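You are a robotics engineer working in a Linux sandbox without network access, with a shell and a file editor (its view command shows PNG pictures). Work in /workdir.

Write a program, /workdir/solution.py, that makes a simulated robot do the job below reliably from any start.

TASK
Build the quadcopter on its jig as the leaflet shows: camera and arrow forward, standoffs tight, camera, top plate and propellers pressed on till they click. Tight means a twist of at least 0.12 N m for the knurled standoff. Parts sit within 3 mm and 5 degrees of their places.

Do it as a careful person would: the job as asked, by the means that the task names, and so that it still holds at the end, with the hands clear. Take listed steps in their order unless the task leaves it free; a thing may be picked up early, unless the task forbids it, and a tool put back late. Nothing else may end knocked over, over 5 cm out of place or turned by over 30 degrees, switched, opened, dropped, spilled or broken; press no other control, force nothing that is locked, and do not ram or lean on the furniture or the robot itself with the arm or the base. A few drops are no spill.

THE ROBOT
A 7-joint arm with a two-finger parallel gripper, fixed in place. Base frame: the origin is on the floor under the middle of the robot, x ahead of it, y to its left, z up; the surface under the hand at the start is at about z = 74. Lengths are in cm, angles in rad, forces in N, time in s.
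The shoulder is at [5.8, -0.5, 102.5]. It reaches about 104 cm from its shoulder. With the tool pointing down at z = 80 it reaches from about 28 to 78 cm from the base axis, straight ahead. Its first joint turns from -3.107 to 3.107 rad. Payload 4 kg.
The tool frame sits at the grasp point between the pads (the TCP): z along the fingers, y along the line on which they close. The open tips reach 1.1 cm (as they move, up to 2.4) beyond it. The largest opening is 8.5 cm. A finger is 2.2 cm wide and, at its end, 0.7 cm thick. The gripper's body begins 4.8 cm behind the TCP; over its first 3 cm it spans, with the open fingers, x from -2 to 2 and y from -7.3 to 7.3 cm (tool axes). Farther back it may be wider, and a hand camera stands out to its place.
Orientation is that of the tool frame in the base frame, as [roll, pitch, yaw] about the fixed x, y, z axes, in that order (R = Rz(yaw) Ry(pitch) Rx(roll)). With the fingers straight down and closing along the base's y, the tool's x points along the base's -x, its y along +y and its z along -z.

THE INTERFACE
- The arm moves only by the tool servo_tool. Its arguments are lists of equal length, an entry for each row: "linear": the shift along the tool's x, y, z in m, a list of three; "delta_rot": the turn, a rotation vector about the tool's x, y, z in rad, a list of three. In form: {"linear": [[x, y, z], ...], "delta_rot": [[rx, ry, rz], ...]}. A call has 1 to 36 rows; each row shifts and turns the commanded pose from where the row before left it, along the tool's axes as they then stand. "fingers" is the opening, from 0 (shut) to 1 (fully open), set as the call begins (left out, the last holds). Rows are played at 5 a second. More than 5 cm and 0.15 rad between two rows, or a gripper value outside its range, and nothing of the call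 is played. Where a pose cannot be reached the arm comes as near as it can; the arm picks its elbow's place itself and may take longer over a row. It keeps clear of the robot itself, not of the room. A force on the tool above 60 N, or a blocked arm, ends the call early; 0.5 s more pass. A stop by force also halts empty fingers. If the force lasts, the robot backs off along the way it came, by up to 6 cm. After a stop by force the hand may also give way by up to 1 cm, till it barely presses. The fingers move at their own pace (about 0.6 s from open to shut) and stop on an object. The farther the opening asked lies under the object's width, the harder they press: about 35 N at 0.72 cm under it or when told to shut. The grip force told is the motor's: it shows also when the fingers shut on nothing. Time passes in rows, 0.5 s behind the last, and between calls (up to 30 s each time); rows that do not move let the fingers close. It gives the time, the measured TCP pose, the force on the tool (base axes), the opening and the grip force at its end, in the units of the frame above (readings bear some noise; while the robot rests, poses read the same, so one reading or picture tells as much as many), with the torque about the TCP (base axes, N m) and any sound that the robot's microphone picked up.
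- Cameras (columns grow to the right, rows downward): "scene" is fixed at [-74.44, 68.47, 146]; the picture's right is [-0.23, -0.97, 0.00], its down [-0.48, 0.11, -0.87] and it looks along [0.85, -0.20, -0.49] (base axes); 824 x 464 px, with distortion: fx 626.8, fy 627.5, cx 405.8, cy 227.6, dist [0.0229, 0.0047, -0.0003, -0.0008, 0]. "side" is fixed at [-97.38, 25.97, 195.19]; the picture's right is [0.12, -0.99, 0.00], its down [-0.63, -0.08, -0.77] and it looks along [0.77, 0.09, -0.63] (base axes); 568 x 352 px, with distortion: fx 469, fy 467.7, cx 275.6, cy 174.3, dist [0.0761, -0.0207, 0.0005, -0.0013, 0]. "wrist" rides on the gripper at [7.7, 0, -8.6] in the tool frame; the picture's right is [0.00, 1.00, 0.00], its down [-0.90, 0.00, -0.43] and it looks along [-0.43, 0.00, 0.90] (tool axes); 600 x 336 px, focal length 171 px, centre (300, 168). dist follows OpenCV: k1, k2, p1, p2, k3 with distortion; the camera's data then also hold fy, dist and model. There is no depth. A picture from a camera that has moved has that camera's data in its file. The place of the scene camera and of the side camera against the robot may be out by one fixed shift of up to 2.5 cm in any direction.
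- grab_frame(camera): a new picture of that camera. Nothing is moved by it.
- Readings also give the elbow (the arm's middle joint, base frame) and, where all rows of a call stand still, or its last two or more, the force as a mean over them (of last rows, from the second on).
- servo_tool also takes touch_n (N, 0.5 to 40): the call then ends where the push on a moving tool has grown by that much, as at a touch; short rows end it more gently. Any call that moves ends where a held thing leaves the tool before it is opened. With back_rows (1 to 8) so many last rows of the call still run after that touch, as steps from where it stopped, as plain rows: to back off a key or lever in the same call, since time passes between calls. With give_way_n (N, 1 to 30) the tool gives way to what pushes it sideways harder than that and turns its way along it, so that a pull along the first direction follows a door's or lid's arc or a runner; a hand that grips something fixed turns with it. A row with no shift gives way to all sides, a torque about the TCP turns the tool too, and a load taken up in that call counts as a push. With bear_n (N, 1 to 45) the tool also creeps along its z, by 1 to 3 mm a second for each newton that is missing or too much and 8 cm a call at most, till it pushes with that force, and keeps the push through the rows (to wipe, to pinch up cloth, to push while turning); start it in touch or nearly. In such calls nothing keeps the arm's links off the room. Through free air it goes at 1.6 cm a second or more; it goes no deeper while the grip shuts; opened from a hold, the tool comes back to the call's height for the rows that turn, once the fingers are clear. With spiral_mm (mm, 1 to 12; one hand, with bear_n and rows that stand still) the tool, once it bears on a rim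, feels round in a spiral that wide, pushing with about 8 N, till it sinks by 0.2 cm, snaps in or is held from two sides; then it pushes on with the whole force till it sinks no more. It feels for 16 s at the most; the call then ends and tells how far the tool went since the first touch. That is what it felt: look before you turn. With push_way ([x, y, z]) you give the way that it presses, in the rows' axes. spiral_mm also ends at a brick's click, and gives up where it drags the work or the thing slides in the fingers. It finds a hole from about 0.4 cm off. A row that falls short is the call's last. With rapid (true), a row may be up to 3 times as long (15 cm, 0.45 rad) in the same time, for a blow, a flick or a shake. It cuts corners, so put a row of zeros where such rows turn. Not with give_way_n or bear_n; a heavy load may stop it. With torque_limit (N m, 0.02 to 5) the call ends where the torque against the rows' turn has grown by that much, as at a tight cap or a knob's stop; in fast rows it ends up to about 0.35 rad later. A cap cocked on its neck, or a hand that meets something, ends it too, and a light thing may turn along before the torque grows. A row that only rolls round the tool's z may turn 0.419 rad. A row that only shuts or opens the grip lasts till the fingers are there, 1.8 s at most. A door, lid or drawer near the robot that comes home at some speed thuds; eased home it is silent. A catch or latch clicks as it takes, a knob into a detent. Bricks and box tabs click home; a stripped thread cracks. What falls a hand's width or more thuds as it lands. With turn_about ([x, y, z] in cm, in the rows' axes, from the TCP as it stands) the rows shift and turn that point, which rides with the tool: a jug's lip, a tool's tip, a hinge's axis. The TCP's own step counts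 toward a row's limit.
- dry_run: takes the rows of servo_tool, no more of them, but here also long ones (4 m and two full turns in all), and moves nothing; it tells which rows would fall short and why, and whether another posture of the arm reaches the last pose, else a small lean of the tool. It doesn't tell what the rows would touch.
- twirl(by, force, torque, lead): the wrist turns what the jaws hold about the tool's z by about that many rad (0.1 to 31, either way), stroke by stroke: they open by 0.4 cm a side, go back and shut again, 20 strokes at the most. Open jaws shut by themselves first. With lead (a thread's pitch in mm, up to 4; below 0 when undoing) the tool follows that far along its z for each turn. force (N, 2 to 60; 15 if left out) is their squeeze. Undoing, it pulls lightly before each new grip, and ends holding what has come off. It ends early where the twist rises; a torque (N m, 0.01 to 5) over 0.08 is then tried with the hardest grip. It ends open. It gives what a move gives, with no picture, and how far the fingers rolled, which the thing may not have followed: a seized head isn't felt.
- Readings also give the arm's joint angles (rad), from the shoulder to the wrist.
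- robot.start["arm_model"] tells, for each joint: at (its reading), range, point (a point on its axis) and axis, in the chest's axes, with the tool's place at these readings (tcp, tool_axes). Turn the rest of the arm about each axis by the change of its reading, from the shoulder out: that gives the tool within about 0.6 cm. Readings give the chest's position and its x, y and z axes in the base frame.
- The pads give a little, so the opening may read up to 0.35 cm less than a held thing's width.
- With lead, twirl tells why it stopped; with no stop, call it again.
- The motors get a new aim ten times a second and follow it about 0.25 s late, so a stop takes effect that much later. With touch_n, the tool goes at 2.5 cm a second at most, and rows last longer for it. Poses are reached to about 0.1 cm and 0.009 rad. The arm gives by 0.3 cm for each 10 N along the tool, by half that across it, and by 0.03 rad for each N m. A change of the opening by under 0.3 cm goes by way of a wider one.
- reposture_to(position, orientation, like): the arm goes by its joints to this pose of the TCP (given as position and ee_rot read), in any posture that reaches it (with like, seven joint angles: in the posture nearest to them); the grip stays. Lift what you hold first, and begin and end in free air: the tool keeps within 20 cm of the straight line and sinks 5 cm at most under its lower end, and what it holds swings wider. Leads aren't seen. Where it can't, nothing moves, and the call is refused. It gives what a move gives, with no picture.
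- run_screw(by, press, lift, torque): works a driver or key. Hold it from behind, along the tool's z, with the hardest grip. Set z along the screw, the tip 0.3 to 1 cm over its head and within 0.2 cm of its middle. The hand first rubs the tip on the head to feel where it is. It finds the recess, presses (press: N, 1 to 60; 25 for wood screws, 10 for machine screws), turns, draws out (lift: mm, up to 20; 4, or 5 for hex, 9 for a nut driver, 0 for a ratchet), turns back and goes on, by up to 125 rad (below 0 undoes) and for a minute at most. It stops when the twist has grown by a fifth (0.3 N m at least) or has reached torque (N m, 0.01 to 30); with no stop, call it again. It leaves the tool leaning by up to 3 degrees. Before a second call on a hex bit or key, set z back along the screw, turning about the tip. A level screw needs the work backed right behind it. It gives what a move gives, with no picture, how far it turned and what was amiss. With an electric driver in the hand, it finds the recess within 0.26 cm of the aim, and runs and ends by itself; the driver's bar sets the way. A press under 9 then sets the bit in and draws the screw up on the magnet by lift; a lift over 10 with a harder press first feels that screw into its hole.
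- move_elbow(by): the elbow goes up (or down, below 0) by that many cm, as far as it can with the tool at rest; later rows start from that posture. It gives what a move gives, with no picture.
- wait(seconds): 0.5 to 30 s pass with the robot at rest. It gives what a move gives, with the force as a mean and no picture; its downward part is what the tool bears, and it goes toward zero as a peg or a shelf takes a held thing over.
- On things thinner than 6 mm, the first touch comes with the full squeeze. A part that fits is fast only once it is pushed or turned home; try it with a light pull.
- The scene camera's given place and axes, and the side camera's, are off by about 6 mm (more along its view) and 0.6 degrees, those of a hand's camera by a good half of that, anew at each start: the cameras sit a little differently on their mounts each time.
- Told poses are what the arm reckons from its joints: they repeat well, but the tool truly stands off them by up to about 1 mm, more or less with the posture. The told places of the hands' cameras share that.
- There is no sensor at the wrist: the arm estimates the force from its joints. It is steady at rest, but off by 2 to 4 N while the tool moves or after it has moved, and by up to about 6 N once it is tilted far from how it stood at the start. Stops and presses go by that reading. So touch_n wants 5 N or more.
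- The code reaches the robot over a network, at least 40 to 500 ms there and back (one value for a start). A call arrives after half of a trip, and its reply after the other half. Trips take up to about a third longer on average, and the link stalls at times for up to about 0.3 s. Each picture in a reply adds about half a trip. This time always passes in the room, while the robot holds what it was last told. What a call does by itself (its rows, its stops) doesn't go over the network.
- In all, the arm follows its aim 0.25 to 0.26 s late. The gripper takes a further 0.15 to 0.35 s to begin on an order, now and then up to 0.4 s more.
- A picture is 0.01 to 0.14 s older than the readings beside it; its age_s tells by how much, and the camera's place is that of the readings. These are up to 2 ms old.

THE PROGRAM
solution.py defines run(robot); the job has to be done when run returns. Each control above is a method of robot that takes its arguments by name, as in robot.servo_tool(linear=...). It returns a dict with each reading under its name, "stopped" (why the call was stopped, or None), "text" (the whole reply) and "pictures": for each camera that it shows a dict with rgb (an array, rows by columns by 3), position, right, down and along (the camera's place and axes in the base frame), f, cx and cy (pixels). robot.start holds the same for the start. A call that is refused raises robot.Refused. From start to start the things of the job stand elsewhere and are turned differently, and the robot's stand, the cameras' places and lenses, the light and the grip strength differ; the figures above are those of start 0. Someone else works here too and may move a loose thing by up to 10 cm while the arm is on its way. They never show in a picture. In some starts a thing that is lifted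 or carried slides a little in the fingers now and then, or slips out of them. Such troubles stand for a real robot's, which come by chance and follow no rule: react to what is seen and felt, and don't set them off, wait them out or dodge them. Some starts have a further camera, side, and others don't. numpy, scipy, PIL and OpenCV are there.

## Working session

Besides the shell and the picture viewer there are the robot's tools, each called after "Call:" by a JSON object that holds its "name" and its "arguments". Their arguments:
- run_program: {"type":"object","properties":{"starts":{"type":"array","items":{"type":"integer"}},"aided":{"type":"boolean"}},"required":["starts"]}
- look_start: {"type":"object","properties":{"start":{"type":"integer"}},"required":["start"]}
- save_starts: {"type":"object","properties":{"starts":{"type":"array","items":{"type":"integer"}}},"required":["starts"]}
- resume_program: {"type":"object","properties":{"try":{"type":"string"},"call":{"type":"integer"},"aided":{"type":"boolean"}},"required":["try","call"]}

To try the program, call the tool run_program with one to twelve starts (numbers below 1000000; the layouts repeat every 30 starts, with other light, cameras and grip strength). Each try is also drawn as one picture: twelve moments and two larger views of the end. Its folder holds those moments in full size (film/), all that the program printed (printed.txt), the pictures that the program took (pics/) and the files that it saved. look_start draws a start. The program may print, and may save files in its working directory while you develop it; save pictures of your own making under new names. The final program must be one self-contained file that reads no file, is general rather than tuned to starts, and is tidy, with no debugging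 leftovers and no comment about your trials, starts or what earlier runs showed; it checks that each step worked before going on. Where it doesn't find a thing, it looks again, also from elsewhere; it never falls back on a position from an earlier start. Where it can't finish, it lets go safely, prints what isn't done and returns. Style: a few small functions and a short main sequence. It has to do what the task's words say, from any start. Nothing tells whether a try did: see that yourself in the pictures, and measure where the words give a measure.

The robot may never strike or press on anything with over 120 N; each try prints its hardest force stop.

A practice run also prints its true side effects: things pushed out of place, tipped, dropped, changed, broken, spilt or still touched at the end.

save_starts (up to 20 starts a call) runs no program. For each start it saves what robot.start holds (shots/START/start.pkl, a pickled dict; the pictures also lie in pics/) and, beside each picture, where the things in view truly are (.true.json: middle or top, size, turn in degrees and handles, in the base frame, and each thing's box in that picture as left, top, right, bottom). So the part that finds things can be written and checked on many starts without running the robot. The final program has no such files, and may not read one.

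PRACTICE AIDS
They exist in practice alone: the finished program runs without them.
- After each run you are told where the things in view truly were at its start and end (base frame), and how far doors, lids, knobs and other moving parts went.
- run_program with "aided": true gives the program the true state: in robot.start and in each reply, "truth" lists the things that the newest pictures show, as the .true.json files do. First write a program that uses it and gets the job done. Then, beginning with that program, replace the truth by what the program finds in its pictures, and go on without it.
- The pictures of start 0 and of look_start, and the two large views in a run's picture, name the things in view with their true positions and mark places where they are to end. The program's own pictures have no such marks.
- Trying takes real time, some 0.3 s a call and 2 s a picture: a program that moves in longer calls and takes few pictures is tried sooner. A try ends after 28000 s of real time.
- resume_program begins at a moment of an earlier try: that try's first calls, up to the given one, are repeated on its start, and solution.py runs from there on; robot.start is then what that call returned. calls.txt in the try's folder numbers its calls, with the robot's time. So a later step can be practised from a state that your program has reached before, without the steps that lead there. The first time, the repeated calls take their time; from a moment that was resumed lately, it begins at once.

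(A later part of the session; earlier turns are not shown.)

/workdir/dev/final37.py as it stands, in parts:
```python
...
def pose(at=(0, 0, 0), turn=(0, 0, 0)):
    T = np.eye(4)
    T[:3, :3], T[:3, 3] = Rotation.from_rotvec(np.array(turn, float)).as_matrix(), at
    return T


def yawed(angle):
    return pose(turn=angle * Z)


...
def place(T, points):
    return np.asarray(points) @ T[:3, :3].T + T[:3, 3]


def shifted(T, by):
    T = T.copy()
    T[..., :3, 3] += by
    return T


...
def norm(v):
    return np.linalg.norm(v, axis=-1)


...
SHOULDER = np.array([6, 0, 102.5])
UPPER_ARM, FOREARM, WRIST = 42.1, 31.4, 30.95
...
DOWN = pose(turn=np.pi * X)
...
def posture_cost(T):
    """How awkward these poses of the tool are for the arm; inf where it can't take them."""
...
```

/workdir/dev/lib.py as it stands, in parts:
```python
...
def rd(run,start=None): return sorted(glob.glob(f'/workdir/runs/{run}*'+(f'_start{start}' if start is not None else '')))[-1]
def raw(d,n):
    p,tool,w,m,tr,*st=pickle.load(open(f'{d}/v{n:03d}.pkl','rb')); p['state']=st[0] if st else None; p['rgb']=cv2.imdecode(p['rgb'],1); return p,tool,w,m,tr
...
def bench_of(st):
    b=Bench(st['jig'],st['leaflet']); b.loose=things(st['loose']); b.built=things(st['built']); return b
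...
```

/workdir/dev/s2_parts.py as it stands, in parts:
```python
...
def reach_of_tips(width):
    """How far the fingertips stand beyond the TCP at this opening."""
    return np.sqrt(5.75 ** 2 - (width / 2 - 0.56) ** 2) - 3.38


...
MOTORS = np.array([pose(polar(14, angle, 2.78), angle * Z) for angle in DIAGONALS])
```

```bash
cd /workdir/dev && ls && cat mk.sh && wc -l s*.py && cat s8*.py s9*.py
```

```text
ba.py
bak14
bak17
bak21
bak22
bak24
bak25
bak36
bak37
callno.py
dims.pkl
dims.py
drops.py
e.py
e1.py
e2.py
e3.py
e4.py
e5.py
ed.py
ev.py
final37.py
he22.npy
lib.py
meas.py
meas2.py
mk.sh
pm.py
s0_dev.py
s1_shapes.py
s2_parts.py
s3_sight.py
s4_hand.py
s5_find.py
s6_search.py
s7_plan.py
s8_act.py
s9_main.py
sm.py
t.py
t1.py
tcase.py
tdet.py
tex.py
tfake.py
th.py
th2.py
tmc.py
tmc2.py
tplan.py
tsv.py
tv.py
tv2.py
u.py
unused.py
x2.py
x_a.py
x_arms.py
x_b.py
x_base.py
x_drop.py
x_drop2.py
x_gym.py
x_handles.py
x_post.py
x_probe.py
x_reach.py
x_res.py
x_unf.py
#!/bin/bash
# mk.sh [extra.py] : dev build ; mk.sh final : strip dev lines
cd /workdir/dev
if [ "$1" = final ]; then cat s[1-9]_*.py | grep -v '#dev$' > ../solution.py; else cat s1_*.py s0_dev.py s[2-9]_*.py $1 > ../solution.py; fi
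python3 -c "import ast;ast.parse(open('../solution.py').read())" && wc -l ../solution.py
    42 s0_dev.py
   181 s1_shapes.py
   243 s2_parts.py
   246 s3_sight.py
   134 s4_hand.py
   101 s5_find.py
   230 s6_search.py
   384 s7_plan.py
   514 s8_act.py
   108 s9_main.py
    13 sm.py
  2196 total


# ---------------------------------------------------------------- handling parts

PROBES = [polar(reach, angle) for reach, count in ((0.17, 3), (0.32, 5))
          for k in range(count) for angle in (k * np.pi / count, k * np.pi / count + np.pi)]


class Trouble(Exception):
    """A step went otherwise than planned."""


class Worker:
    """The hand at the bench. `load` is the part in the fingers, posed in the tool's frame."""

    def __init__(self, hand, bench):
        self.hand, self.bench, self.load, self.grip_width = hand, bench, None, 0
        _W[:] = [self]  #dev

    # -------- moving

    def points(self):
        """Points all over the hand and its load, in the tool's frame."""
        hulls = [hull_of(width) for width in (self.hand.width, 1.5)]
        load = [place(self.load.T, self.load.shape.cloud)] if self.load else []
        return np.vstack([*(hull.corners for hull in hulls), hulls[0].cloud, *load])

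    def raised(self, T, level=CARRY, way=Z):
        """The pose, drawn back along a way till the hand and its load are above a level."""
        return shifted(T, way / way[2] * max(0, self.bench.floor + level - lowest(T, self.points())))

    def clears_leaflet(self, T):
        points = np.vstack([self.points(), hull_of(8.5).cloud])
        return LEAFLET_ROOM.depth(place(inv(self.bench.leaflet) @ T, points)).min() > 0.5

    def forward(self, T):
        """The pose, brought toward the robot till it is level with the jig."""
        return shifted(T, self.bench.jig[:3, 0] * max(0, -place(inv(self.bench.jig), T[:3, 3])[0]))

    def route(self, *stops):
        """Poses over the stops, clear of all that stands on the bench. A load is kept low."""
        path = [stops[0], *(T for A, B in zip(stops, stops[1:]) for T in between(A, B, 4.2, 0.135))]
        ceiling, points = np.maximum(self.bench.ceiling(), 0 if self.load else self.bench.floor + CARRY), self.points()
        needed = []
        for T in path:
            swept = place(within_reach(T), points)
            needed.append(T[2, 3] + max(0, (ceiling[self.bench.cells(swept)] - swept[:, 2]).max()))
        return [within_reach(shifted(T, (max(needed[max(k - 1, 0):k + 2]) - T[2, 3]) * Z)) for k, T in enumerate(path)]

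    def travel(self, goal, **options):
        """Rise and go over the goal, round the leaflet."""
        for _ in range(2):
            A = self.hand.aim
            for via in ([], [self.forward(A)], [self.forward(goal)], [self.forward(A), self.forward(goal)]):
                path = self.route(A, *via, goal)
                if all(map(self.clears_leaflet, path[1:-1])):
                    break
            forced_drop(self, path)  #dev
            arrived = self.hand.go(*path, step=4.9, **options)
            self.check_load()
            if arrived:
                return
            note('travel short', extra(self.hand), self.hand.joints.round(2))  #dev
            self.straighten()
        raise Trouble("the arm does not get there")

    def straighten(self):
        """Rise, and bring the elbow up and the wrist back from its stops."""
        hand = self.hand
        hand.go(self.raised(hand.aim, CARRY + 3))
        hand.play([hand.aim @ yawed(share * hand.joints[6]) for share in np.linspace(0, 0.15, 5)])
        hand.go(within_reach(self.raised(self.forward(hand.aim), 18)))
        hand.unfold(bearing(hand.aim))
        note(' straight', hand.joints.round(2))  #dev
        self.check_load()

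    def move(self, *goals, **options):
        arrived = self.hand.go(*goals, **options)
        self.check_load()
        if not arrived:
            raise Trouble(f"the arm stopped: {self.hand.stopped}")

    def feel(self, goal, step, force=7):
        """Go toward the goal till something is touched. Tells how far it still is."""
        self.hand.go(goal, step=step, touch_n=force)
        self.check_load()
        return norm((self.hand.tool - goal)[:3, 3])

    @property
    def slipped(self):
        return "left the tool" in (self.hand.stopped or "") or self.hand.width < 0.5 * self.grip_width

    def check_load(self):
        if self.load and self.slipped:
            raise Trouble("the part slipped out")

    # -------- looking

    def look(self):
        return self.hand.look((BENCH, self.bench.jig))

    def viewpoint(self, T, point):
        """The pose, shifted till the leaflet neither touches the hand nor hides the point."""
        leaflet = self.bench.leaflet
        side = place(inv(leaflet), point)[1]
        way = leaflet[:3, 1] * np.sign(side) if abs(side) > 22 else leaflet[:3, 0]
        for shift in range(40):
            goal = within_reach(shifted(T, shift * way))
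            sight = place(inv(leaflet), np.linspace(place(goal, LENS), point, 12)[:-2])
            if self.clears_leaflet(goal) and (shift > 10 or LEAFLET_ROOM.depth(sight).min() > 1):
                return goal
        return within_reach(self.forward(T))

    def views_of(self, point, level=CARRY, offsets=((0, 5.5), (10, 0), (0, -5.5))):
        """Pictures of a point from some places above it."""
        if self.hand.twisted:
            self.straighten()
        away = (point - SHOULDER) * [1, 1, 0]
        roll = np.clip(wrap(lean_and_heading(self.hand.aim)[1] - bearing(self.hand.aim)), -1.6, 1.6)
        lean = np.interp(norm(away), (22, 32, 62, 90), (-.25, 0, 0, .7)) * np.cross(unit(away), Z)
        T = tool_pose(point, np.arctan2(away[1], away[0]) + roll, lean)
        views = []
        for x, y in offsets:
            self.travel(self.viewpoint(self.raised(T @ pose((-x, y, 0)), level, -T[:3, 2]), point), fingers=1)
            views.append(self.look())
        return views

    def look_round(self, point):
        self.bench.update(self.views_of(point, 16, ((-6, 8), (10, 0), (-6, -8))), point, 18)
        note('look round', place(inv(self.bench.jig), point).round(0), [(t.kind.name[:6], round(float(t.trust), 2)) for t in self.bench.loose])  #dev

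    def survey(self):
        self.travel(over(45, bearing(self.hand.aim), self.bench.floor + 21, 1.57), fingers=1)
        self.bench.update(survey(self.hand, self.bench.jig))
        report(self.bench)  #dev

    def examine(self, thing):
        """The part as close views show it, or None if it isn't there."""
        bench, views = self.bench, self.views_of(thing.middle)
        fresh = bench.update(views, thing.middle, 9)
        found = min((t for t in fresh if t.kind is thing.kind), key=lambda t: norm(t.middle - thing.middle), default=thing)
        needed = 0.3 if found in fresh else 0.55 if all(t.distance(thing.middle) > 0.3 for t in fresh) else np.inf
        found.views, bench.loose = views, bench.others(found)
        found.trust = self.refit(found) if needed < 1 else 0
        if found.trust > needed:
            bench.loose.append(found)
            return found
        note(' not found', thing.kind.name, fp(inv(self.bench.jig) @ thing.T), needed, off_truth(thing))  #dev
        bench.doubts.append(Thing(thing.kind, thing.T))
        self.look_round(thing.middle)

    def refit(self, thing, bonus=0.0):
        """Fit the part to its views, lying level if they allow it. Gives the support."""
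        others, shape, floor = self.bench.bodies(thing), thing.shape, self.bench.floor
        T, share = identify(thing, thing.views, others, floor, bonus)
        if thing.kind is STANDOFF and abs(T[2, 2]) < 0.7:
            T = T @ yawed(np.arctan2(-T[2, 0], T[2, 1]))
        if thing.kind in (CONTROLLER, FLIGHT) and T[2, 2] * (-1 if looks_plain(T, thing.views) else 1) < -0.7:
            T = T @ about(0.385 * Z, OVER)[0]
        turn = swing(T[:3, :3] @ thing.kind.rest_of(T)[2, :3], Z)
        level = nudged(T, np.r_[0, 0, 0, turn], place(T, shape.middle))
        level, its_share = fit(shape, level, thing.views, others, (3, 2, 2), (.5, .5, .5, 1e-4, 1e-4, .2))
        if its_share > share - 0.03:
            T, share = level, max(share, its_share)
        thing.T = grounded(T, shape, floor) if lowest(T, shape.corners) < floor + 0.25 else T
        note(' fit', thing.kind.name, fp(inv(self.bench.jig) @ thing.T), 'sup %.2f' % share, off_truth(thing))  #dev
        return share

    def refit_load(self):
        """See how the part sits in the fingers. If it is not where it was, it is looked for where it can have slid to."""
        view, load, others = self.look(), self.load, self.bench.bodies()
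        tool, pads = view.tool, reach_of_tips(self.grip_width) * Z - Z

        def attempt(x=0, z=0, swivel=0, spin=0, slack=(.2, .1, .2, .04, .15, .06)):
            start = nudged(load.T, np.r_[x, 0, z, swivel * Y], pads) @ yawed(spin)
            T, share = fit(load.shape, tool @ start, [view], others, (4, 3, 2, 2), slack, axes=tool[:3, :3])
            off = gap(inv(tool) @ T, load.T, place(inv(load.T), pads))
            return share - 0.15 * norm(off[:3]) - 0.25 * norm(off[3:]), share, inv(tool) @ T

        firm, loose = attempt(slack=(.06, .06, .06, .02, .04, .04)), attempt()
        best = loose if loose[1] > firm[1] + 0.06 else firm
        if best[0] < (0.3 if load.kind is STANDOFF else 0.55):
            slides = [*product((-.4, 0, .4), (0, .4, .8), (-.5, -.25, 0, .25, .5)), *product([0], [0], [0], (-.27, -.13, .13, .27))]
            other = max((attempt(*slide) for slide in slides), key=lambda a: a[0])
            note('  wide %.2f %.2f' % (best[0], other[0]))  #dev
            best = other if other[0] > best[0] + 0.12 else best
        note(' held', fm(gap(best[2], load.T, load.shape.middle)), 'sup %.2f w %.2f' % (best[1], self.hand.width), off_truth(Thing(load.kind, tool @ best[2])))  #dev
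        if best[1] < 0.25:
            raise Trouble("the part is not seen in the fingers")
        load.T = best[2]

    # -------- taking and putting down

    def approach(self, thing, grip):
        """Bring the fingers over the part and look at it once more. Gives the pose of the tool on it."""
        goal = thing.T @ grip.pose
        back, top = -goal[:3, 2], thing.cloud[:, 2].max() - self.bench.floor
        self.travel(self.raised(goal, CARRY, back), fingers=min(1, (grip.width + PLAY) / 8.5))
        self.move(self.raised(shifted(goal, 3 * back), top + 0.5, back), step=2.5)
        view, before = self.look(), thing.T
        edges = Edges(thing.shape, before, view, self.bench.bodies(thing), 3)
        note(' hover col %.2f sup %.2f n %d' % (evidence(thing.shape, thing.T[None], [view])[1][0], support([edges], thing.T), len(edges.points)))  #dev
        if support([edges], before) < max(0.2, 0.32 - evidence(thing.shape, before[None], [view])[1][0]):
            raise Trouble("the part has moved")
        thing.views.append(view)
        self.refit(thing, 0.05)
        thing.views = []
        if norm(turn_of(thing.T @ inv(before))) > 0.7:
            raise Trouble("the part lies otherwise")
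        return thing.T @ grip.pose

    def grasp(self, thing, grip):
        hand, goal = self.hand, self.approach(thing, grip)
        back = -goal[:3, 2]
        self.bench.failures.append(goal)
        self.move(shifted(goal, back * ((hand.aim - goal)[:3, 3] @ back)))
        if self.feel(shifted(goal, 0.4 * back), 0.5, 8) > 0.3 or self.feel(goal, 0.2, 9) > 0.3:
            raise Trouble("the fingers met something")
        hand.open(0, 3)
        note(' shut', '%.2f of %.2f' % (hand.width, grip.width), hand.force.round(0))  #dev
        if not -0.35 < hand.width - grip.width < 0.35:
            hand.open(max(hand.width, grip.width) + PLAY)
            self.bench.doubts.append(Thing(thing.kind, thing.T))
            raise Trouble("the grip has the wrong width")
        self.bench.loose.remove(thing)
        self.load, self.grip_width = Thing(thing.kind, inv(hand.tool) @ thing.T), grip.width

    def lift(self):
        if self.load.kind in (BOTTOM, CLAMP, TOP):
            self.bench.lifted.append(Thing(self.load.kind, self.hand.tool @ self.load.T))
        shifts = self.bench.way_out(place(self.hand.tool, self.points()))
        if shifts: note(' way out', np.round(shifts, 1).tolist())  #dev
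        blocked = any(self.feel(shifted(self.hand.aim, shift), 0.3) > 0.5 for shift in shifts)
        if blocked or self.feel(shifted(self.hand.aim, 1.5 * Z), 0.5, 20) > 0.5:
            self.let_go()
            raise Trouble("the part is caught")
        self.travel(self.hand.aim)
        self.refit_load()
        self.bench.failures.pop()

    def loosen(self):
        hand, width = self.hand, self.grip_width + PLAY
        if hand.width < self.grip_width + 0.5:
            hand.open(width, 2, max(0, self.bench.floor - lowest(hand.aim, hull_of(width).corners)))

    def let_go(self):
        """Open the fingers a little and draw them back. Gives the part as it was left."""
        thing, self.load = Thing(self.load.kind, self.hand.tool @ self.load.T, 0.6), None
        self.loosen()
        self.withdraw()
        return thing

    def withdraw(self):
        back = -self.hand.aim[:3, 2]
        if lowest(self.hand.aim, self.points()) < self.bench.floor + CARRY - 0.5:
            self.hand.go(shifted(self.hand.aim, 2 * back), step=1)
            self.hand.go(within_reach(self.raised(self.hand.aim, CARRY, back)))

    def put_aside(self, look=True):
        """Stand the held part on a free spot."""
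        bench = self.bench
        spot = bench.free_spot(self.load, self.grip_width, self.hand.aim[:3, 3])
        bench.bad_spots.append(spot[:3, 3])
        self.travel(spot @ inv(self.load.T))
        if look:
            self.refit_load()
        goal = self.raised(spot @ inv(self.load.T), 0)
        spare = lowest(goal, hull_of(self.grip_width).corners) - bench.floor
        self.move(shifted(goal, 2.5 * Z), step=2.5)
        if self.feel(shifted(goal, 0.4 * Z), 0.5) > 0.6:
            raise Trouble("the spot is taken")
        self.feel(shifted(goal, -np.clip(spare, 0.1, 0.6) * Z), 0.12, 6)
< truncated lines 361-416 >
...*options)
        hand.aim = shifted(hand.tool, -0.03 * max(hand.force[2], 0) * Z)
        note(' bear', force, options, hand.force.round(0), extra(hand))  #dev
        self.check_load()
        hand.play([shifted(hand.aim, 0.03 * max(hand.force[2] - 4, 0) * Z)])

    def probe(self, seat):
        """While the part stands on a stud's tip, lift it and try beside that. Rubbing would drag the loose frame along."""
        goal, entry = seat @ inv(self.load.T), self.load.kind.entry
        for offset in PROBES:
            if self.height(seat) <= self.load.kind.stop:
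                break
            beside = goal @ pose(offset)
            self.move(shifted(self.hand.aim, (entry + 0.5 - self.height(seat)) * Z), shifted(beside, (entry + 0.5) * Z))
            self.feel(shifted(beside, -0.15 * Z), 0.25)
            note(' probe', fm(gap(self.hand.tool @ self.load.T, seat, np.zeros(3))))  #dev
        if 1 < self.height(seat) <= self.load.kind.stop:
            self.feel(shifted(self.hand.aim, -self.height(seat) * Z), 0.25)
            note(' again', fm(gap(self.hand.tool @ self.load.T, seat, np.zeros(3))))  #dev

    def spiral(self, seat):
        """Rub the part round on its rim, for as long as it sinks."""
        for _ in range(3):
            before = self.height(seat)
            if before > self.load.kind.stop:
                self.bear(20 if self.load.kind.clicks else 10, 3, spiral_mm=3)
                note(' after', fm(gap(self.hand.tool @ self.load.T, seat, np.zeros(3))))  #dev
            if self.height(seat) > before - 0.2:
                break

    def lower(self, seat):
        """Let the held part down, feeling for its place if it stands up. Tells whether it got there."""
        goal, kind = seat @ inv(self.load.T), self.load.kind
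        self.feel(shifted(goal, self.height(seat) * Z), 0.25)
        self.feel(shifted(goal, -0.15 * Z), 0.25)
        note(' down', fm(gap(self.hand.tool @ self.load.T, seat, np.zeros(3))), self.hand.force.round(0), extra(self.hand))  #dev
        self.probe(seat) if kind.on_studs else self.spiral(seat)
        return self.height(seat) <= kind.stop

    def thread(self, seat):
        """Bring the held part down over its studs, pins or socket."""
        kind = self.load.kind
        self.travel(shifted(seat, (kind.entry + 0.8) * Z) @ inv(self.load.T))
        for _ in range(3):
            self.move(shifted(seat, (kind.entry + 0.8) * Z) @ inv(self.load.T), step=2.5)
            self.refit_load()
            goal = seat @ inv(self.load.T)
            if tilt_of(goal @ DOWN) > 0.55 or clearance(goal, self.grip_width, self.bench.cloud([])) < -0.25:
                raise Trouble("the part has shifted in the fingers")
            self.move(shifted(goal, (kind.entry + 0.4) * Z))
            if self.lower(seat):
                return
        raise Trouble("the part does not go on")

    def press(self):
        """Push the held part down till it clicks: first gently, then harder."""
        hand = self.hand
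        if not hand.clicked:
            self.feel(shifted(hand.aim, -0.35 * Z), 0.12)
            note(' press', hand.force.round(0), hand.clicked)  #dev
        for force in (15, 25):
            if not hand.clicked:
                self.bear(force, 8)

    def secure(self):
        """Open the fingers. If the part isn't fast then, they may have stood on the airframe: press it from higher up."""
        hand, down = self.hand, self.hand.tool
        for rise in (0.15, 0.3):
            self.loosen()
            if not hand.clicked:
                note('!! not fast', rise)  #dev
                hand.play([shifted(hand.aim, 1.2 * Z)] * 3)
                hand.aim = hand.tool
                self.move(shifted(down, rise * Z), step=0.5)
                hand.open(0, 3)
                self.press()

    def tighten(self, seat):
        """Screw the standoff down, with the hand on its axis."""
        hand = self.hand
        if norm((hand.tool - seat)[:2, 3]) > 0.15 or tilt_of(hand.tool @ DOWN) > 0.04 or self.height(seat) > 0.8:
            note(' recentre', (hand.tool - seat)[:2, 3].round(2), round(tilt_of(hand.tool @ DOWN), 2))  #dev
            self.load = None
            hand.open(self.grip_width + PLAY, 2)
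            self.move(tool_pose(place(seat, 4.7 * Z), lean_and_heading(hand.aim)[1]), step=0.5)
            self.load = Thing(STANDOFF, inv(hand.tool) @ shifted(seat, 0.4 * Z))
        for _ in range(5):
            hand.call(hand.robot.twirl, by=21, force=15, torque=0.2, lead=0.8)
            hand.aim = hand.tool
            note(' twirl', fm(gap(self.hand.tool @ self.load.T, seat, np.zeros(3)))[:16], extra(hand))  #dev
            if "rose to the torque" in hand.text:
                return
        self.let_go()
        raise Trouble("the standoff does not get tight")

    def confirm(self, thing):
        """Check that a part sits on its seat, the right way round and fast."""
        views, others = [self.look()], self.bench.bodies()
        for _ in range(2):
            T, share = fit(thing.shape, thing.T, views, others, (5, 3, 2), (.3, .3, .3, .1, .1, .1))
            off = gap(T, thing.T, thing.shape.middle)
            rival = max((fit(thing.shape, T @ guise, views, others, (3, 2))[1] for guise in thing.kind.guises), default=0)
            note(' end', fm(off), 'sup %.2f rival %.2f col %.2f' % (share, rival, evidence(thing.shape, thing.T[None], views)[1][0]), off_truth(thing))  #dev
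            askew = norm(off[3:5 if thing.kind is STANDOFF else 6]) > max(0.08, 0.25 / thing.shape.radius)
            fast = self.hand.clicked or not thing.kind.clicks
            if fast and share > max(0.35, rival - 0.06) and norm(off[:3]) < 0.28 and not askew:
                return self.bench.built.append(thing)
            views = views + self.views_of(thing.middle) if len(views) == 1 else views
        self.bench.loose.append(Thing(thing.kind, T, share))
        raise Trouble("the part is not on its seat")

    def install(self, thing, plan):
        """Take the part to its seat, unless it is there already, and make it fast."""
        self.grasp(thing, plan.grip)
        seat = plan.seat
        if not (sits_over(thing, seat) and self.lower(seat)):
            self.lift()
            self.thread(seat)
        if thing.kind.clicks:
            self.press()
            if thing.kind in PROPELLERS:  # The arm may have given way.
                seat = shifted(seat, (self.hand.tool @ self.load.T - seat)[:3, 3] * [1, 1, 0])
            self.secure()
        if thing.kind is STANDOFF:
            self.tighten(seat)
        self.let_go()
        self.confirm(Thing(thing.kind, seat))

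    def find_seat(self, seat, carriers):
        """Move a seat to where the part that carries it is: the airframe has some play."""
        carrier = min((t for t in self.bench.built if t.kind in carriers), key=lambda t: norm(t.middle - seat.middle))
        views = self.views_of(seat.middle)
        T, share = fit(carrier.shape, carrier.T, views, self.bench.bodies(carrier), (6, 4, 3, 2), (.05, .05, .05, 1e-4, 1e-4, .05))
        note(' seat', fm(gap(T, carrier.T, place(inv(carrier.T), seat.middle))), 'sup %.2f' % share)  #dev
        if share > 0.4:
            seat.T, carrier.T = shifted(seat.T, (T @ inv(carrier.T) @ seat.T - seat.T)[:3, 3] * [1, 1, 0]), T

    # -------- truing

    def motor_offsets(self):
        """How far each motor of the finished airframe stands to the left of its place."""
        bench, views = self.bench, []
        core = bench.fixed + bodies(thing for thing in bench.built if thing.kind not in ARMS + PROPELLERS)
        middle, ahead, motors = place(bench.jig, 3 * Z), bearing(bench.jig @ DOWN), bench.jig @ MOTORS
        for rolls in ((-1.3, 0, 1.3), (2, -2)):
            for roll in rolls:
                self.travel(self.viewpoint(facing(middle, ahead + roll, 0.3, bench.floor + 15), middle), fingers=1)
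                views.append(self.look())
            poses, shares = zip(*(fit(shape, motor, views, core, (6, 4, 3, 2), (.1, .1, .01, 1e-4, 1e-4, .05))
                                  for shape, motor in zip(2 * RIGGED, motors)))
            note(' motors', ((inv(motors) @ poses)[:, 1, 3] * 10).round(1), np.round(shares, 2))  #dev
            if min(shares) > 0.4:
                return (inv(motors) @ poses)[:, 1, 3]
        raise Trouble("the arms are not seen")

    def sway(self, motor, by):
        """Take a motor between the fingers and push it to the left. It springs back a little with the force."""
        hand, way = self.hand, np.sign(by) * motor[:3, 1]
        above = motor @ pose((1.1 + reach_of_tips(2.8)) * Z)
        goal = min((above @ yawed(flip) @ DOWN for flip in (0, np.pi)), key=posture_cost)
        self.travel(shifted(goal, 5 * Z), fingers=0.55)
        self.move(shifted(goal, 3.6 * Z), step=2.5)
        if self.feel(goal, 0.4) < 0.3:
            hand.open(0, 3)
            idle = hand.force
            for _ in range(15):
                force = max((idle - hand.force) @ way, 0)
                if (hand.tool - goal)[:3, 3] @ way - 0.012 * force > abs(by) - 0.03 or force > 18:
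                    break
                hand.play([shifted(hand.aim, 0.14 * way)] * 3)
            note(' sway %.2f went %.2f force %.0f steps %d' % (by, (hand.tool - goal)[:3, 3] @ way, force, _))  #dev
            hand.open(6.5, 3)
        self.withdraw()

    def true_up(self):
        """Tightening the standoffs drags the arms round. Tells whether the motors could be brought back to their places.
        A push turns the whole airframe within its play on the jig, and only then the one arm."""
        for pushes_left in range(10, -1, -1):
            with suppress(Trouble):
                offsets = self.motor_offsets()
                worst, spread = abs(offsets).max(), np.ptp(offsets)
                if worst < 0.18 or not pushes_left:
                    return worst < 0.28
                by = 0.07 - spread if spread > 0.25 and pushes_left > 3 else spread / 2 - offsets.max()
                k = (by * offsets).argmin()
                self.sway(self.bench.jig @ MOTORS[k] @ pose(offsets[k] * Y), by)
        return False


# ---------------------------------------------------------------- the job

def survey(hand, jig):
    """Pictures of the whole bench from two arcs."""
    ahead, views = bearing(jig @ DOWN), []
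    for radius, z, roll, sweep in ((52, 21, 1.57, np.linspace(1.1, -1.1, 9)), (60, 25, 0, np.linspace(-1, 1, 6))):
        for azimuth in ahead + sweep:
            start = bearing(hand.aim)
            arc = np.linspace(start, azimuth, 2 + int(abs(azimuth - start) / 0.4))[1:]
            hand.go(*(over(radius, angle, jig[2, 3] + z, roll) for angle in arc))
            views.append(hand.look((BENCH, jig)))
    return views


def search(worker, kind):
    """The handiest loose part of the kind. If none is known, the bench is searched from above and then from close by."""
    bench = worker.bench
    places = 2 * bench.mishaps[-1:] + [thing.middle for thing in bench.lifted] + [None]
    places += list(place(bench.jig, [(x, y, 1) for y in (25, 50, 0, -25, -50) for x in (10, -12)]))
    for point in places:
        if any(thing.kind is kind and not bench.doubted(thing) for thing in bench.loose):
            break
        worker.survey() if point is None else worker.look_round(point)
    return min((thing for thing in bench.loose if thing.kind is kind), default=None,
               key=lambda t: 200 * bench.doubted(t) + 50 * len(bench.lying_on(t)) + norm(t.middle - bench.jig[:3, 3]))


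def advance(worker, thing, seat=None, urge=0):
    """One move toward fitting a part: move what hinders it, stand it where it can be taken straight, or fit it."""
    bench = worker.bench
    for _ in range(4):
        thing = worker.examine(thing)
        if thing is None or (thing.kind in PROPELLERS and tilt_of(thing.T) > 2 and worker.topple(thing)):
            return
        first = bench.first_to_move(thing)
        if first is thing or first is None:
            break
        note(' first', first.kind.name)  #dev
        thing, seat = first, None
    if first is None or not thing.views:
        if thing.trust > 0.55 and lowest(thing.T, thing.shape.corners) < bench.floor + 2:
            if worker.shove(thing, [polar(1, angle) for angle in AROUND]):
                return
        bench.doubts.append(Thing(thing.kind, thing.T))
        raise Trouble("no way to take the part")
    plan = bench.plan(thing)
    if seat:
        direct = bench.plan(thing, seat.T @ thing.kind.turns)
        plan = direct if direct.cost < plan.cost + 1.5 + urge else plan
    note(' plan', 'aside' if plan.seat is None else 'direct', 'at %.1f %.1f %.1f' % tuple(plan.grip.pose[:3, 3]), 'w %.1f lean %.0f cost %.2f' % (plan.grip.width, np.degrees(plan.grip.lean), plan.cost))  #dev
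    if plan.seat is None:
        worker.grasp(thing, plan.grip)
        worker.lift()
        worker.put_aside()
    else:
        worker.install(thing, plan)


def fit_part(worker, seat):
    """Tells whether the part got onto its seat."""
    bench, count = worker.bench, len(worker.bench.built)
    worker.hand.clicked = False
    note('==', seat.kind.name, 't %.0f cpu %.0f' % (worker.hand.time, _tm.process_time()))  #dev
    for tries in range(20):
        try:
            if seat.kind in (CAMERA, *PROPELLERS) and tries % 4 == 0:
                worker.find_seat(seat, [CLAMP] if seat.kind is CAMERA else ARMS)
            thing = search(worker, seat.kind)
            if thing is None:
                return False
            hindering = [other for other in bench.in_the_way(seat) if other is not thing]
            advance(worker, hindering[0]) if hindering else advance(worker, thing, seat, 0.5 * tries)
        except Trouble as trouble:
            note('!!', trouble, extra(worker.hand))  #dev
            print(f"{seat.kind.name}: {trouble}")
            worker.recover()
        if len(bench.built) > count:
            return True
    return False


def build(worker):
    """Fit the parts in the leaflet's order. Tells how it went."""
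    for number, seat in enumerate(worker.bench.airframe):
        if not fit_part(worker, seat):
            return "Not fitted: " + ", ".join(kind.name for kind, _ in STEPS[number:])
    if not worker.true_up():
        return "Not done: the motors are not seen in their places."
    return "The quadcopter is built." if worker.hand.clicked else "Not done: a part has come loose."


def run(robot):
    cv2.setNumThreads(1)
    hand = Hand(robot)
    jig, views = locate_jig(hand)
    if jig is None:
        return print("Nothing is built: the jig was not found.")
    views = views[1:] + survey(hand, jig)
    worker = Worker(hand, Bench(jig, find_leaflet(jig, views)))
    worker.bench.update(views)
    del views
    report(worker.bench)  #dev
    print(build(worker))
    with suppress(Trouble):
        worker.travel(over(40, bearing(jig @ DOWN), jig[2, 3] + 25, 0), fingers=1)
    finish(worker)  #dev
```

```bash
cd /workdir/dev && cat t1.py && cat s4_hand.py && grep -n "def within_reach" -A22 s*.py && grep -n "def posture_cost" -A16 s*.py && grep -n "def facing" -A10 s*.py
```

```text
# kinematic test of true_up with a toy frame model
from lib import *
import lib,warnings,types; warnings.simplefilter('ignore')
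src=open('tfake.py').read(); exec(src[src.index('pic,tool0'):src.index('lib.identify=')])
lib.keep=lambda *a:0
rng=np.random.default_rng(0)
for s in range(54,66):
    d=rd('036',s); N=len(glob.glob(d+'/v*.pkl')); b=bench_of(raw(d,N)[0]['state'])
    r=Fake(); r.next_w=2.82; r.T=over(45,bearing(b.jig@DOWN),100,0); r.start.update(r.reply()); r.start['pictures']=r.grab_frame('wrist')['pictures']
    w=r.worker=Worker(Hand(r),b); log=[]; lib.note=lambda *a:log.append(' '.join(map(str,a)))
    S=dict(f=rng.uniform(-.24,.24),r=rng.uniform(-.3,.35,4),n=0)
    def fit_(sh,T,*a):
        k=np.argmin(norm((b.jig@MOTORS-T)[:,:3,3])); return T@pose((S['f']+S['r'][k]+rng.normal()*.03)*Y),.8
    lib.fit=fit_
    def sway(motor,by,w=w):
        Worker.sway(w,motor,by); k=np.argmin(norm((b.jig@MOTORS-motor)[:,:3,3])); by=by*rng.uniform(.7,1.1)+rng.normal()*.05
        f=np.clip(S['f']+by,-.24,.24); S['r'][k]=np.clip(S['r'][k]+by-(f-S['f']),-.35,.4); S['f']=f; S['n']+=1
    w.sway=sway; before=(S['f']+S['r']).round(2)
    print(s,w.true_up(),S['n'],before,(S['f']+S['r']).round(2),'t %.0f'%r.t,{k[:9] for k in r.bad})


# ---------------------------------------------------------------- the arm

SHOULDER = np.array([6, 0, 102.5])
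UPPER_ARM, FOREARM, WRIST = 42.1, 31.4, 30.95
NEAREST, FARTHEST = 25.5, 72.5
LEFTMOST = 1.8  # The robot's mast stands beyond this bearing.
DOWN = pose(turn=np.pi * X)


def bearing(T):
    """The direction in which the arm stretches out for this pose of the tool."""
    wrist = place(T, -WRIST * Z) - SHOULDER
    return np.arctan2(wrist[1], wrist[0])


def lean_and_heading(T):
    lean = swing(Z, -T[:3, 2])
    ahead = pose(turn=-lean) @ T[:, 0]
    return lean, np.arctan2(ahead[1], ahead[0])


def tool_pose(at, heading, lean=(0, 0, 0)):
    return pose(at, lean) @ yawed(heading) @ DOWN


def between(A, B, step=4.5, turn=0.14):
    """Poses from A to B. The hand turns the way that keeps the last joint off its stop."""
    (lean_a, heading_a), (lean_b, heading_b) = lean_and_heading(A), lean_and_heading(B)
    heading_a, heading_b = (bearing(T) + wrap(h - bearing(T)) for T, h in ((A, heading_a), (B, heading_b)))
    if abs(wrap(heading_b - heading_a)) < 0.1 and norm((B - A)[:3, 3]) < 10:
        heading_b = heading_a + wrap(heading_b - heading_a)
    angle = abs(heading_b - heading_a) + norm(lean_b - lean_a)
    count = int(max(norm((B - A)[:3, 3]) / step, angle / turn)) + 1
    return [tool_pose((A + t * (B - A))[:3, 3], heading_a + t * (heading_b - heading_a), lean_a + t * (lean_b - lean_a))
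            for t in np.arange(1, count + 1) / count]


class Hand:
    """The robot. `tool` is the measured pose of the TCP, `aim` the commanded one."""

    def __init__(self, robot):
        self.robot, self.clicked = robot, False
        self.model, self.chest = robot.start["arm_model"], pose(robot.start["chest position"])
        self.read(robot.start)
        self.aim, self.mount = self.tool, Mount(inv(self.tool) @ told_pose(robot.start["pictures"]["wrist"]))

    def read(self, reply):
        self.tool = pose(reply["position"], Rotation.from_euler("xyz", reply["ee_rot"]).as_rotvec())
        self.width, self.force = reply["gripper_width"], np.array(reply["contact_force"])
        self.joints, self.text, self.stopped = np.array(reply["joint angles"]), reply["text"], reply["stopped"]
        self.listen(self.text)
        self.time = reply['time_s']; _TRUTH[:] = reply.get('truth') or _TRUTH; heard(self)  #dev

    def listen(self, text):
        """A part clicks as it takes, and pops if it comes loose again."""
        for sound in re.findall("snap|click|pop", " ".join(re.findall("heard:.*", text))):
            self.clicked = sound != "pop"

    def call(self, control, **arguments):
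        """Use a control of the robot. Tells whether it was accepted; a refusal counts as a stop."""
        try:
            self.read(control(**arguments))
        except self.robot.Refused as refusal:
            self.text = self.stopped = f"refused: {refusal}"
            note(self.text[:150], self.joints.round(2))  #dev
            return False
        return True

    def rows(self, poses):
        steps = [inv(A) @ B for A, B in zip([self.aim, *poses], poses)]
        return dict(linear=[(S[:3, 3] / 100).tolist() for S in steps], delta_rot=[turn_of(S).tolist() for S in steps])

    def play(self, poses, **options):
        """Move through the poses. Tells whether all of them were played."""
        for first in range(0, len(poses), 36):
            chunk = poses[first:first + 36]
            self.call(self.robot.servo_tool, **self.rows(chunk), **options)
            if self.stopped or "out of reach" in self.text:
                self.aim = self.tool
                return False
            self.aim = chunk[-1]
        return True

    def go(self, *goals, step=4.5, **options):
        poses = [T for A, B in zip([self.aim, *goals], goals) for T in between(A, B, step, 0.145)]
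        done = self.play(poses, **options)
        if "touch_n" not in options and norm((self.tool - self.aim)[:3, 3]) > 0.2:
            self.aim = self.tool
        return done

    def open(self, width, rows=1, rise=0):
        self.play([shifted(self.aim, rise * Z)] * rows, fingers=float(np.clip(width / 8.5, 0, 1)))

    def look(self, bench=None):
        """Take a picture. It is taken in free air, where the tool is at its aim."""
        reply = self.robot.grab_frame(camera="wrist")
        self.listen(reply["text"])
        if 'heard' in reply['text']: note('  ~ heard in picture', reply['text'][-60:])  #dev
        keep(reply, self)  #dev
        if self.twisted: note(' joints', self.joints.round(2))  #dev
        view = View(reply["pictures"]["wrist"], self.tool, self.width, self.mount, bench)
        self.aim = self.tool = view.tool
        return view

    @property
    def twisted(self):
        return abs(self.joints[2]) > 0.7 or abs(self.joints[4]) > 1.3 or abs(self.joints[6]) > 3

    def kinematics(self, joints):
        """The pose of the tool at these joint angles."""
        model, T = self.model, self.chest
        for angle, at, point, axis in zip(joints, model["at"], model["point"], model["axis"]):
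            T = T @ about(np.array(point), [(angle - at) * np.array(axis)])[0]
        return T @ pose(model["tcp"], Rotation.from_matrix(np.transpose(model["tool_axes"])).as_rotvec())

    def reposture(self, joints):
        """Go to these joint angles. Tells whether there was a way."""
        goal = self.kinematics(joints)
        angles = Rotation.from_matrix(goal[:3, :3]).as_euler("xyz")
        target = dict(position=goal[:3, 3].tolist(), orientation=angles.tolist(), like=joints.tolist())
        if not self.call(self.robot.reposture_to, **target):
            return False
        self.aim = self.tool
        return True

    def unfold(self, azimuth):
        """Bring the elbow up and the arm into one plane. Where the whole way is refused, a part of it is gone first."""
        home = np.array([np.clip(azimuth, -1.2, 1.2), 0.25, 0, 1.55, 0, 1.34, 0])
        for _ in range(4):
            moved = any(self.reposture(self.joints + share * (home - self.joints)) for share in np.linspace(1, 0.1, 10))
            if not moved or abs(self.joints - home).max() < 0.6:
                break
s7_plan.py:32:def within_reach(T):
s7_plan.py-33-    """The pose, shifted toward or away from the shoulder if need be."""
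s7_plan.py-34-    wrist = place(T, -WRIST * Z) - SHOULDER
s7_plan.py-35-    near, far = (np.sqrt(max(span ** 2 - wrist[2] ** 2, 400)) for span in (NEAREST, FARTHEST))
s7_plan.py-36-    radius = norm(wrist[:2])
s7_plan.py-37-    return shifted(T, wrist * [1, 1, 0] * (np.clip(radius, near, far) / radius - 1))
s7_plan.py-38-
s7_plan.py-39-
s7_plan.py-40-def lowest(T, corners):
s7_plan.py-41-    return (T[..., 2, :3] @ corners.T).min(-1) + T[..., 2, 3]
s7_plan.py-42-
s7_plan.py-43-
s7_plan.py-44-def hull_of(width):
s7_plan.py-45-    return hand_shape(round(min(width, 8.5), 1))
s7_plan.py-46-
s7_plan.py-47-
s7_plan.py-48-def clearance(T, width, cloud):
s7_plan.py-49-    """The gap between the hand and the points that it does not pass over."""
s7_plan.py-50-    hull = hull_of(width)
s7_plan.py-51-    local = place(inv(T), cloud[cloud[:, 2] > lowest(T, hull.corners) - 0.02])
s7_plan.py-52-    return hull.depth(local[(abs(local[:, :2]) < 11).all(1)]).min(initial=9)
s7_plan.py-53-
s7_plan.py-54-
s7_plan.py:12:def posture_cost(T):
s7_plan.py-13-    """How awkward these poses of the tool are for the arm; inf where it can't take them."""
s7_plan.py-14-    up, ahead = -T[..., :3, 2], T[..., :3, 0]
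s7_plan.py-15-    wrist = T[..., :3, 3] + WRIST * up - SHOULDER
s7_plan.py-16-    span, azimuth = norm(wrist), np.arctan2(wrist[..., 1], wrist[..., 0])
s7_plan.py-17-    droop = np.arccos(np.clip((span ** 2 + FOREARM ** 2 - UPPER_ARM ** 2) / (2 * span * FOREARM), -1, 1))
s7_plan.py-18-    pitch = np.arcsin(wrist[..., 2] / span) - droop
s7_plan.py-19-    flat = (up[..., 0] + 1j * up[..., 1]) * np.exp(-1j * azimuth)
s7_plan.py-20-    wrist_bend = (flat.real + 1j * up[..., 2]) * -np.exp(-1j * pitch)
s7_plan.py-21-    level = ahead - ahead[..., 2:] / (1.000001 + up[..., 2:]) * (up + Z)
s7_plan.py-22-    heading = wrap(np.arctan2(level[..., 1], level[..., 0]) - azimuth)
s7_plan.py-23-    lean = np.arccos(np.clip(up[..., 2], -1, 1))
s7_plan.py-24-    roll = abs(heading - 0.4 * flat.imag) + 0.4 * lean
s7_plan.py-25-    able = ((span > NEAREST) & (span < FARTHEST) & (azimuth < LEFTMOST) & (wrist_bend.real > -0.35) & (roll < 2.8)
s7_plan.py-26-            & (lean < STEEPEST + 0.15))
s7_plan.py-27-    strain = (0.4 * ramp(span, FARTHEST - 3, FARTHEST) + 0.5 * ramp(roll, 2, 2.8) + 0.8 * ramp(wrist_bend.imag, -0.1, 0.3)
s7_plan.py-28-              + 0.4 * ramp(azimuth, LEFTMOST - 0.4, LEFTMOST))
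s5_find.py:16:def facing(point, heading, lean, z):
s5_find.py-17-    """The tool at height z, with the point in the middle of its picture."""
s5_find.py-18-    T = tool_pose((0, 0, 0), heading) @ pose(turn=lean * Y)
s5_find.py-19-    lens, sight = place(T, LENS), place(T, LINE_OF_SIGHT)
s5_find.py-20-    return shifted(T, point + sight * (z + lens[2] - point[2]) / sight[2] - lens)
s5_find.py-21-
s5_find.py-22-
s5_find.py-23-def spots(image, radius):
s5_find.py-24-    """How much a round spot stands out from its surroundings."""
s5_find.py-25-    span = np.arange(-int(radius) - 5, int(radius) + 6)
s5_find.py-26-    away = np.hypot(*np.meshgrid(span, span))
```

```bash
cd /workdir/dev && cat tfake.py | head -60; grep -n "RIGGED\|MOTORS" s2_parts.py; cat lib.py | head -30
```

```text
# control-flow test with a kinematic fake robot and perfect sight
from lib import *
import lib,warnings; warnings.simplefilter('ignore')
D={**pickle.load(open('/tmp/det0.pkl','rb')),**pickle.load(open('/tmp/det6.pkl','rb'))}
pic,tool0,*_=raw(rd('011',3),30); K=inv(tool0)@told_pose(pic)
class Fake:
    class Refused(Exception): pass
    def __init__(s): s.T=over(45,.3,100,0); s.w=8.5; s.t=0; s.worker=None; s.bad=Counter(); s.start=s.reply(); s.start['pictures']=s.grab_frame('wrist')['pictures']; s.start['arm_model']=None; s.start['chest position']=[0,0,102.5]
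    def reply(s,text=''): return dict(position=s.T[:3,3].tolist(),ee_rot=Rotation.from_matrix(s.T[:3,:3]).as_euler('xyz'),gripper_width=s.w,contact_force=[0,0,0],text=text,stopped=None,time_s=s.t,**{'joint angles':[0]*7})
    def servo_tool(s,linear,delta_rot,fingers=None,**k):
        assert 0<len(linear)<=36
        if fingers is not None: s.w=fingers*8.5 or s.next_w
        w=s.worker; cl=w.bench.cloud(w.bench.loose if w.load else [])
        for l,r in zip(linear,delta_rot):
            assert norm(np.array(l))<.05 and norm(np.array(r))<.15,(l,r)
            s.T=s.T@pose(np.array(l)*100,r); s.t+=.2
            if not np.isfinite(posture_cost(s.T)): s.bad['reach']+=1; s.bad['%.1f'%wrap(lean_and_heading(s.T)[1]-bearing(s.T))+'/%.0f'%norm(place(s.T,-WRIST*Z)-SHOULDER)]+=1
            if clearance(s.T,s.w,cl)<-.05: s.bad['hit %.2f %s %s'%(clearance(s.T,s.w,cl),fp(inv(w.bench.jig)@s.T),bool(w.load))]+=1
        s.t+=.7; return s.reply('heard: snap' if 'bear_n' in k else '')
    def twirl(s,**k): return s.reply('rose to the torque')
    def grab_frame(s,camera):
        C=s.T@K; return dict(text='',pictures=dict(wrist={**pic,'position':C[:3,3],'right':C[:3,0],'down':C[:3,1],'along':C[:3,2]}))
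lib.identify=lambda t,*a:(t.T,.9); lib.support=lambda *a:.9; lib.keep=lambda *a:0; lib.fit=lambda sh,T,*a,**k:(T,.9); lib.evidence=lambda *a:(np.ones(1),np.ones(1)); lib.report=lambda b:0
def upd(b,views,point=None,radius=65):
    for t in b.loose:
        if t.trust==.6:
            r=t.kind.rest_of(t.T); t.T=grounded(nudged(t.T,np.r_[0,0,0,swing(t.T[:3,:3]@r[2,:3],Z)],t.middle),t.shape,b.floor); t.trust=1
    return [t for t in b.loose if point is not None and norm(t.middle-point)<radius]
Bench.update=upd
g0=Worker.grasp
def grasp(w,thing,grip): w.hand.robot.next_w=grip.width; g0(w,thing,grip)
Worker.grasp=grasp
for s in map(int,sys.argv[1:]):
    J,lf,F=D[s]; log=[]; lib.note=lambda *a:log.append(' '.join(map(str,a)))
    r=Fake(); b=Bench(J,lf); b.loose=things(F); w=r.worker=Worker(Hand(r),b); t0=time.time(); out=[]
    for seat in b.airframe:
        if not any(t.kind is seat.kind for t in b.loose): b.built.append(seat); out.append('(no %s)'%seat.kind.name); continue
        n=len(log); ok=fit_part(w,seat)
        out.append(seat.kind.name.split()[-1][:3]+''.join('a' if 'plan aside' in l else '!'+l[3:22] if l[:2]=='!!' else '' for l in log[n:])+('' if ok else ' FAIL')+(str(dict(r.bad)) if r.bad else '')); r.bad.clear()
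        if not ok: break
    print([l for l in log if "way out" in l])
    if os.environ.get("V"): print("\n".join(log[-int(os.environ["V"]):]))
    print(s,'t %.0f cpu %.0f'%(r.t,time.time()-t0),*out)
241:RIGGED = [Shape(moved(pose(-14 * X), *arm_pieces(paint)) + moved(pose(2.47 * Z), *propeller_pieces(paint)))
243:MOTORS = np.array([pose(polar(14, angle, 2.78), angle * Z) for angle in DIAGONALS])
import sys,glob,os,pickle,json,time; sys.path.insert(0,'/workdir/dev')
from u import sheet,gain,truth,P
for f in ['s1_shapes.py','s0_dev.py']+sorted(os.path.basename(f) for f in glob.glob('/workdir/dev/s[2-9]_*.py')): exec(compile(open('/workdir/dev/'+f).read(),f,'exec'))
_LOG[0]='/dev/stdout'
np.set_printoptions(precision=2,suppress=True,linewidth=200)
def rd(run,start=None): return sorted(glob.glob(f'/workdir/runs/{run}*'+(f'_start{start}' if start is not None else '')))[-1]
def raw(d,n):
    p,tool,w,m,tr,*st=pickle.load(open(f'{d}/v{n:03d}.pkl','rb')); p['state']=st[0] if st else None; p['rgb']=cv2.imdecode(p['rgb'],1); return p,tool,w,m,tr
def lv(d,n,mount=None,bench=None):
    p,tool,w,m,tr=raw(d,n)
    if mount is None:
        mount=Mount(inv(tool)@told_pose(p))
        if isinstance(m,dict): vars(mount).update(m)
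        else: mount.error=m
    st=p['state']; v=View(p,tool,w,mount,bench or (st and (BENCH,st['jig']))); v.truth=tr; v.n=n; v.state=st; return v
def things(L): return [Thing(next(k for k in KINDS if k.name==n),T,t) for n,T,t in L]
def bench_of(st):
    b=Bench(st['jig'],st['leaflet']); b.loose=things(st['loose']); b.built=things(st['built']); return b
def pics(d,ns,cols=4,box=(150,40,450,280),fx=1.5,path='/tmp/a.png'):
    L=[]
    for n in ns:
        im=np.ascontiguousarray(gain(raw(d,n)[0]['rgb'],1.35)[box[1]:box[3],box[0]:box[2]]); cv2.putText(im,str(n),(3,14),0,.5,(255,0,255),1); L.append(im)
    sheet(L,cols,path,fx)
NAMES={'antenna top plate':TOP,'blue motor arm':ARMS[0],'red motor arm':ARMS[1],'blue propeller':PROPELLERS[0],'red propeller':PROPELLERS[1],'blue speed controller board':CONTROLLER,'clamp plate':CLAMP,'green flight controller board':FLIGHT,'knurled standoff':STANDOFF,'orange nose camera':CAMERA,'studded bottom plate':BOTTOM}
KINDS=list(NAMES.values())
def draw(v,bs,fx=2,g=1.25,col=(0,255,0)):
    im=cv2.resize(gain(v.rgb,g),None,fx=fx,fy=fx,interpolation=cv2.INTER_CUBIC)
    for sh,T in bs:
        idx=outline(sh,T,v,[])[0]
        for p in v.pixels(place(T,sh.edge[idx])): im[int((p[1]+.5)*fx),int((p[0]+.5)*fx)]=col
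```

```bash
cd /workdir/dev && cat > t2.py <<'E'
from lib import *
import lib,warnings; warnings.simplefilter('ignore')
for s in range(54,66):
    d=rd('036',s); N=len(glob.glob(d+'/v*.pkl')); b=bench_of(raw(d,N)[0]['state'])
    out=[]
    for motor in b.jig@MOTORS:
        above = motor @ pose((1.1 + reach_of_tips(2.8)) * Z)
        gs=[above @ yawed(flip) @ DOWN for flip in (0, np.pi)]
        g=min(gs,key=posture_cost)
        sp=lambda T: norm(place(T,-WRIST*Z)-SHOULDER)
        out.append('%.1f/%.1f c%.1f'%(sp(g),sp(shifted(g,5*Z)),posture_cost(g)))
    print(s,b.jig[:3,3].round(0),out)
E
./mk.sh && OMP_NUM_THREADS=1 timeout 300 python3 t2.py
```

```text
2183 ../solution.py
54 [57.  5. 74.] ['42.1/43.4 c0.0', '61.5/62.4 c0.0', '63.0/63.9 c0.0', '44.3/45.5 c0.0']
55 [40. 40. 74.] ['43.9/45.1 c0.0', '63.3/64.2 c0.0', '64.6/65.5 c0.0', '45.7/46.9 c0.0']
56 [47. 40. 74.] ['49.5/50.6 c0.0', '68.8/69.6 c0.0', '68.5/69.3 c0.0', '49.2/50.3 c0.0']
57 [40. 47. 74.] ['48.4/49.5 c0.0', '68.0/68.8 c0.0', '70.6/71.4 c0.1', '52.0/53.1 c0.0']
58 [47. 33. 74.] ['46.2/47.4 c0.0', '64.9/65.8 c0.0', '63.2/64.1 c0.0', '43.7/45.0 c0.0']
59 [47. 33. 74.] ['46.2/47.4 c0.0', '65.0/65.8 c0.0', '63.2/64.1 c0.0', '43.7/45.0 c0.0']
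60 [47. 40. 74.] ['49.6/50.7 c0.0', '68.8/69.6 c0.0', '68.6/69.4 c0.0', '49.2/50.4 c0.0']
61 [51. 30. 74.] ['48.2/49.3 c0.0', '66.4/67.2 c0.0', '63.0/63.9 c0.0', '43.5/44.8 c0.0']
62 [47. 47. 74.] ['53.6/54.7 c0.0', '73.1/73.9 cinf', '74.3/75.1 cinf', '55.2/56.2 c0.0']
63 [54. 33. 74.] ['52.7/53.7 c0.0', '71.1/71.9 c0.2', '68.0/68.8 c0.0', '48.4/49.6 c0.0']
64 [ 52. -15.  74.] ['44.5/45.8 c0.0', '61.6/62.5 c0.0', '56.6/57.6 c0.0', '37.3/38.7 c0.0']
65 [51. 37. 74.] ['50.8/51.9 c0.0', '69.7/70.5 c0.0', '68.1/68.9 c0.0', '48.6/49.7 c0.0']
```

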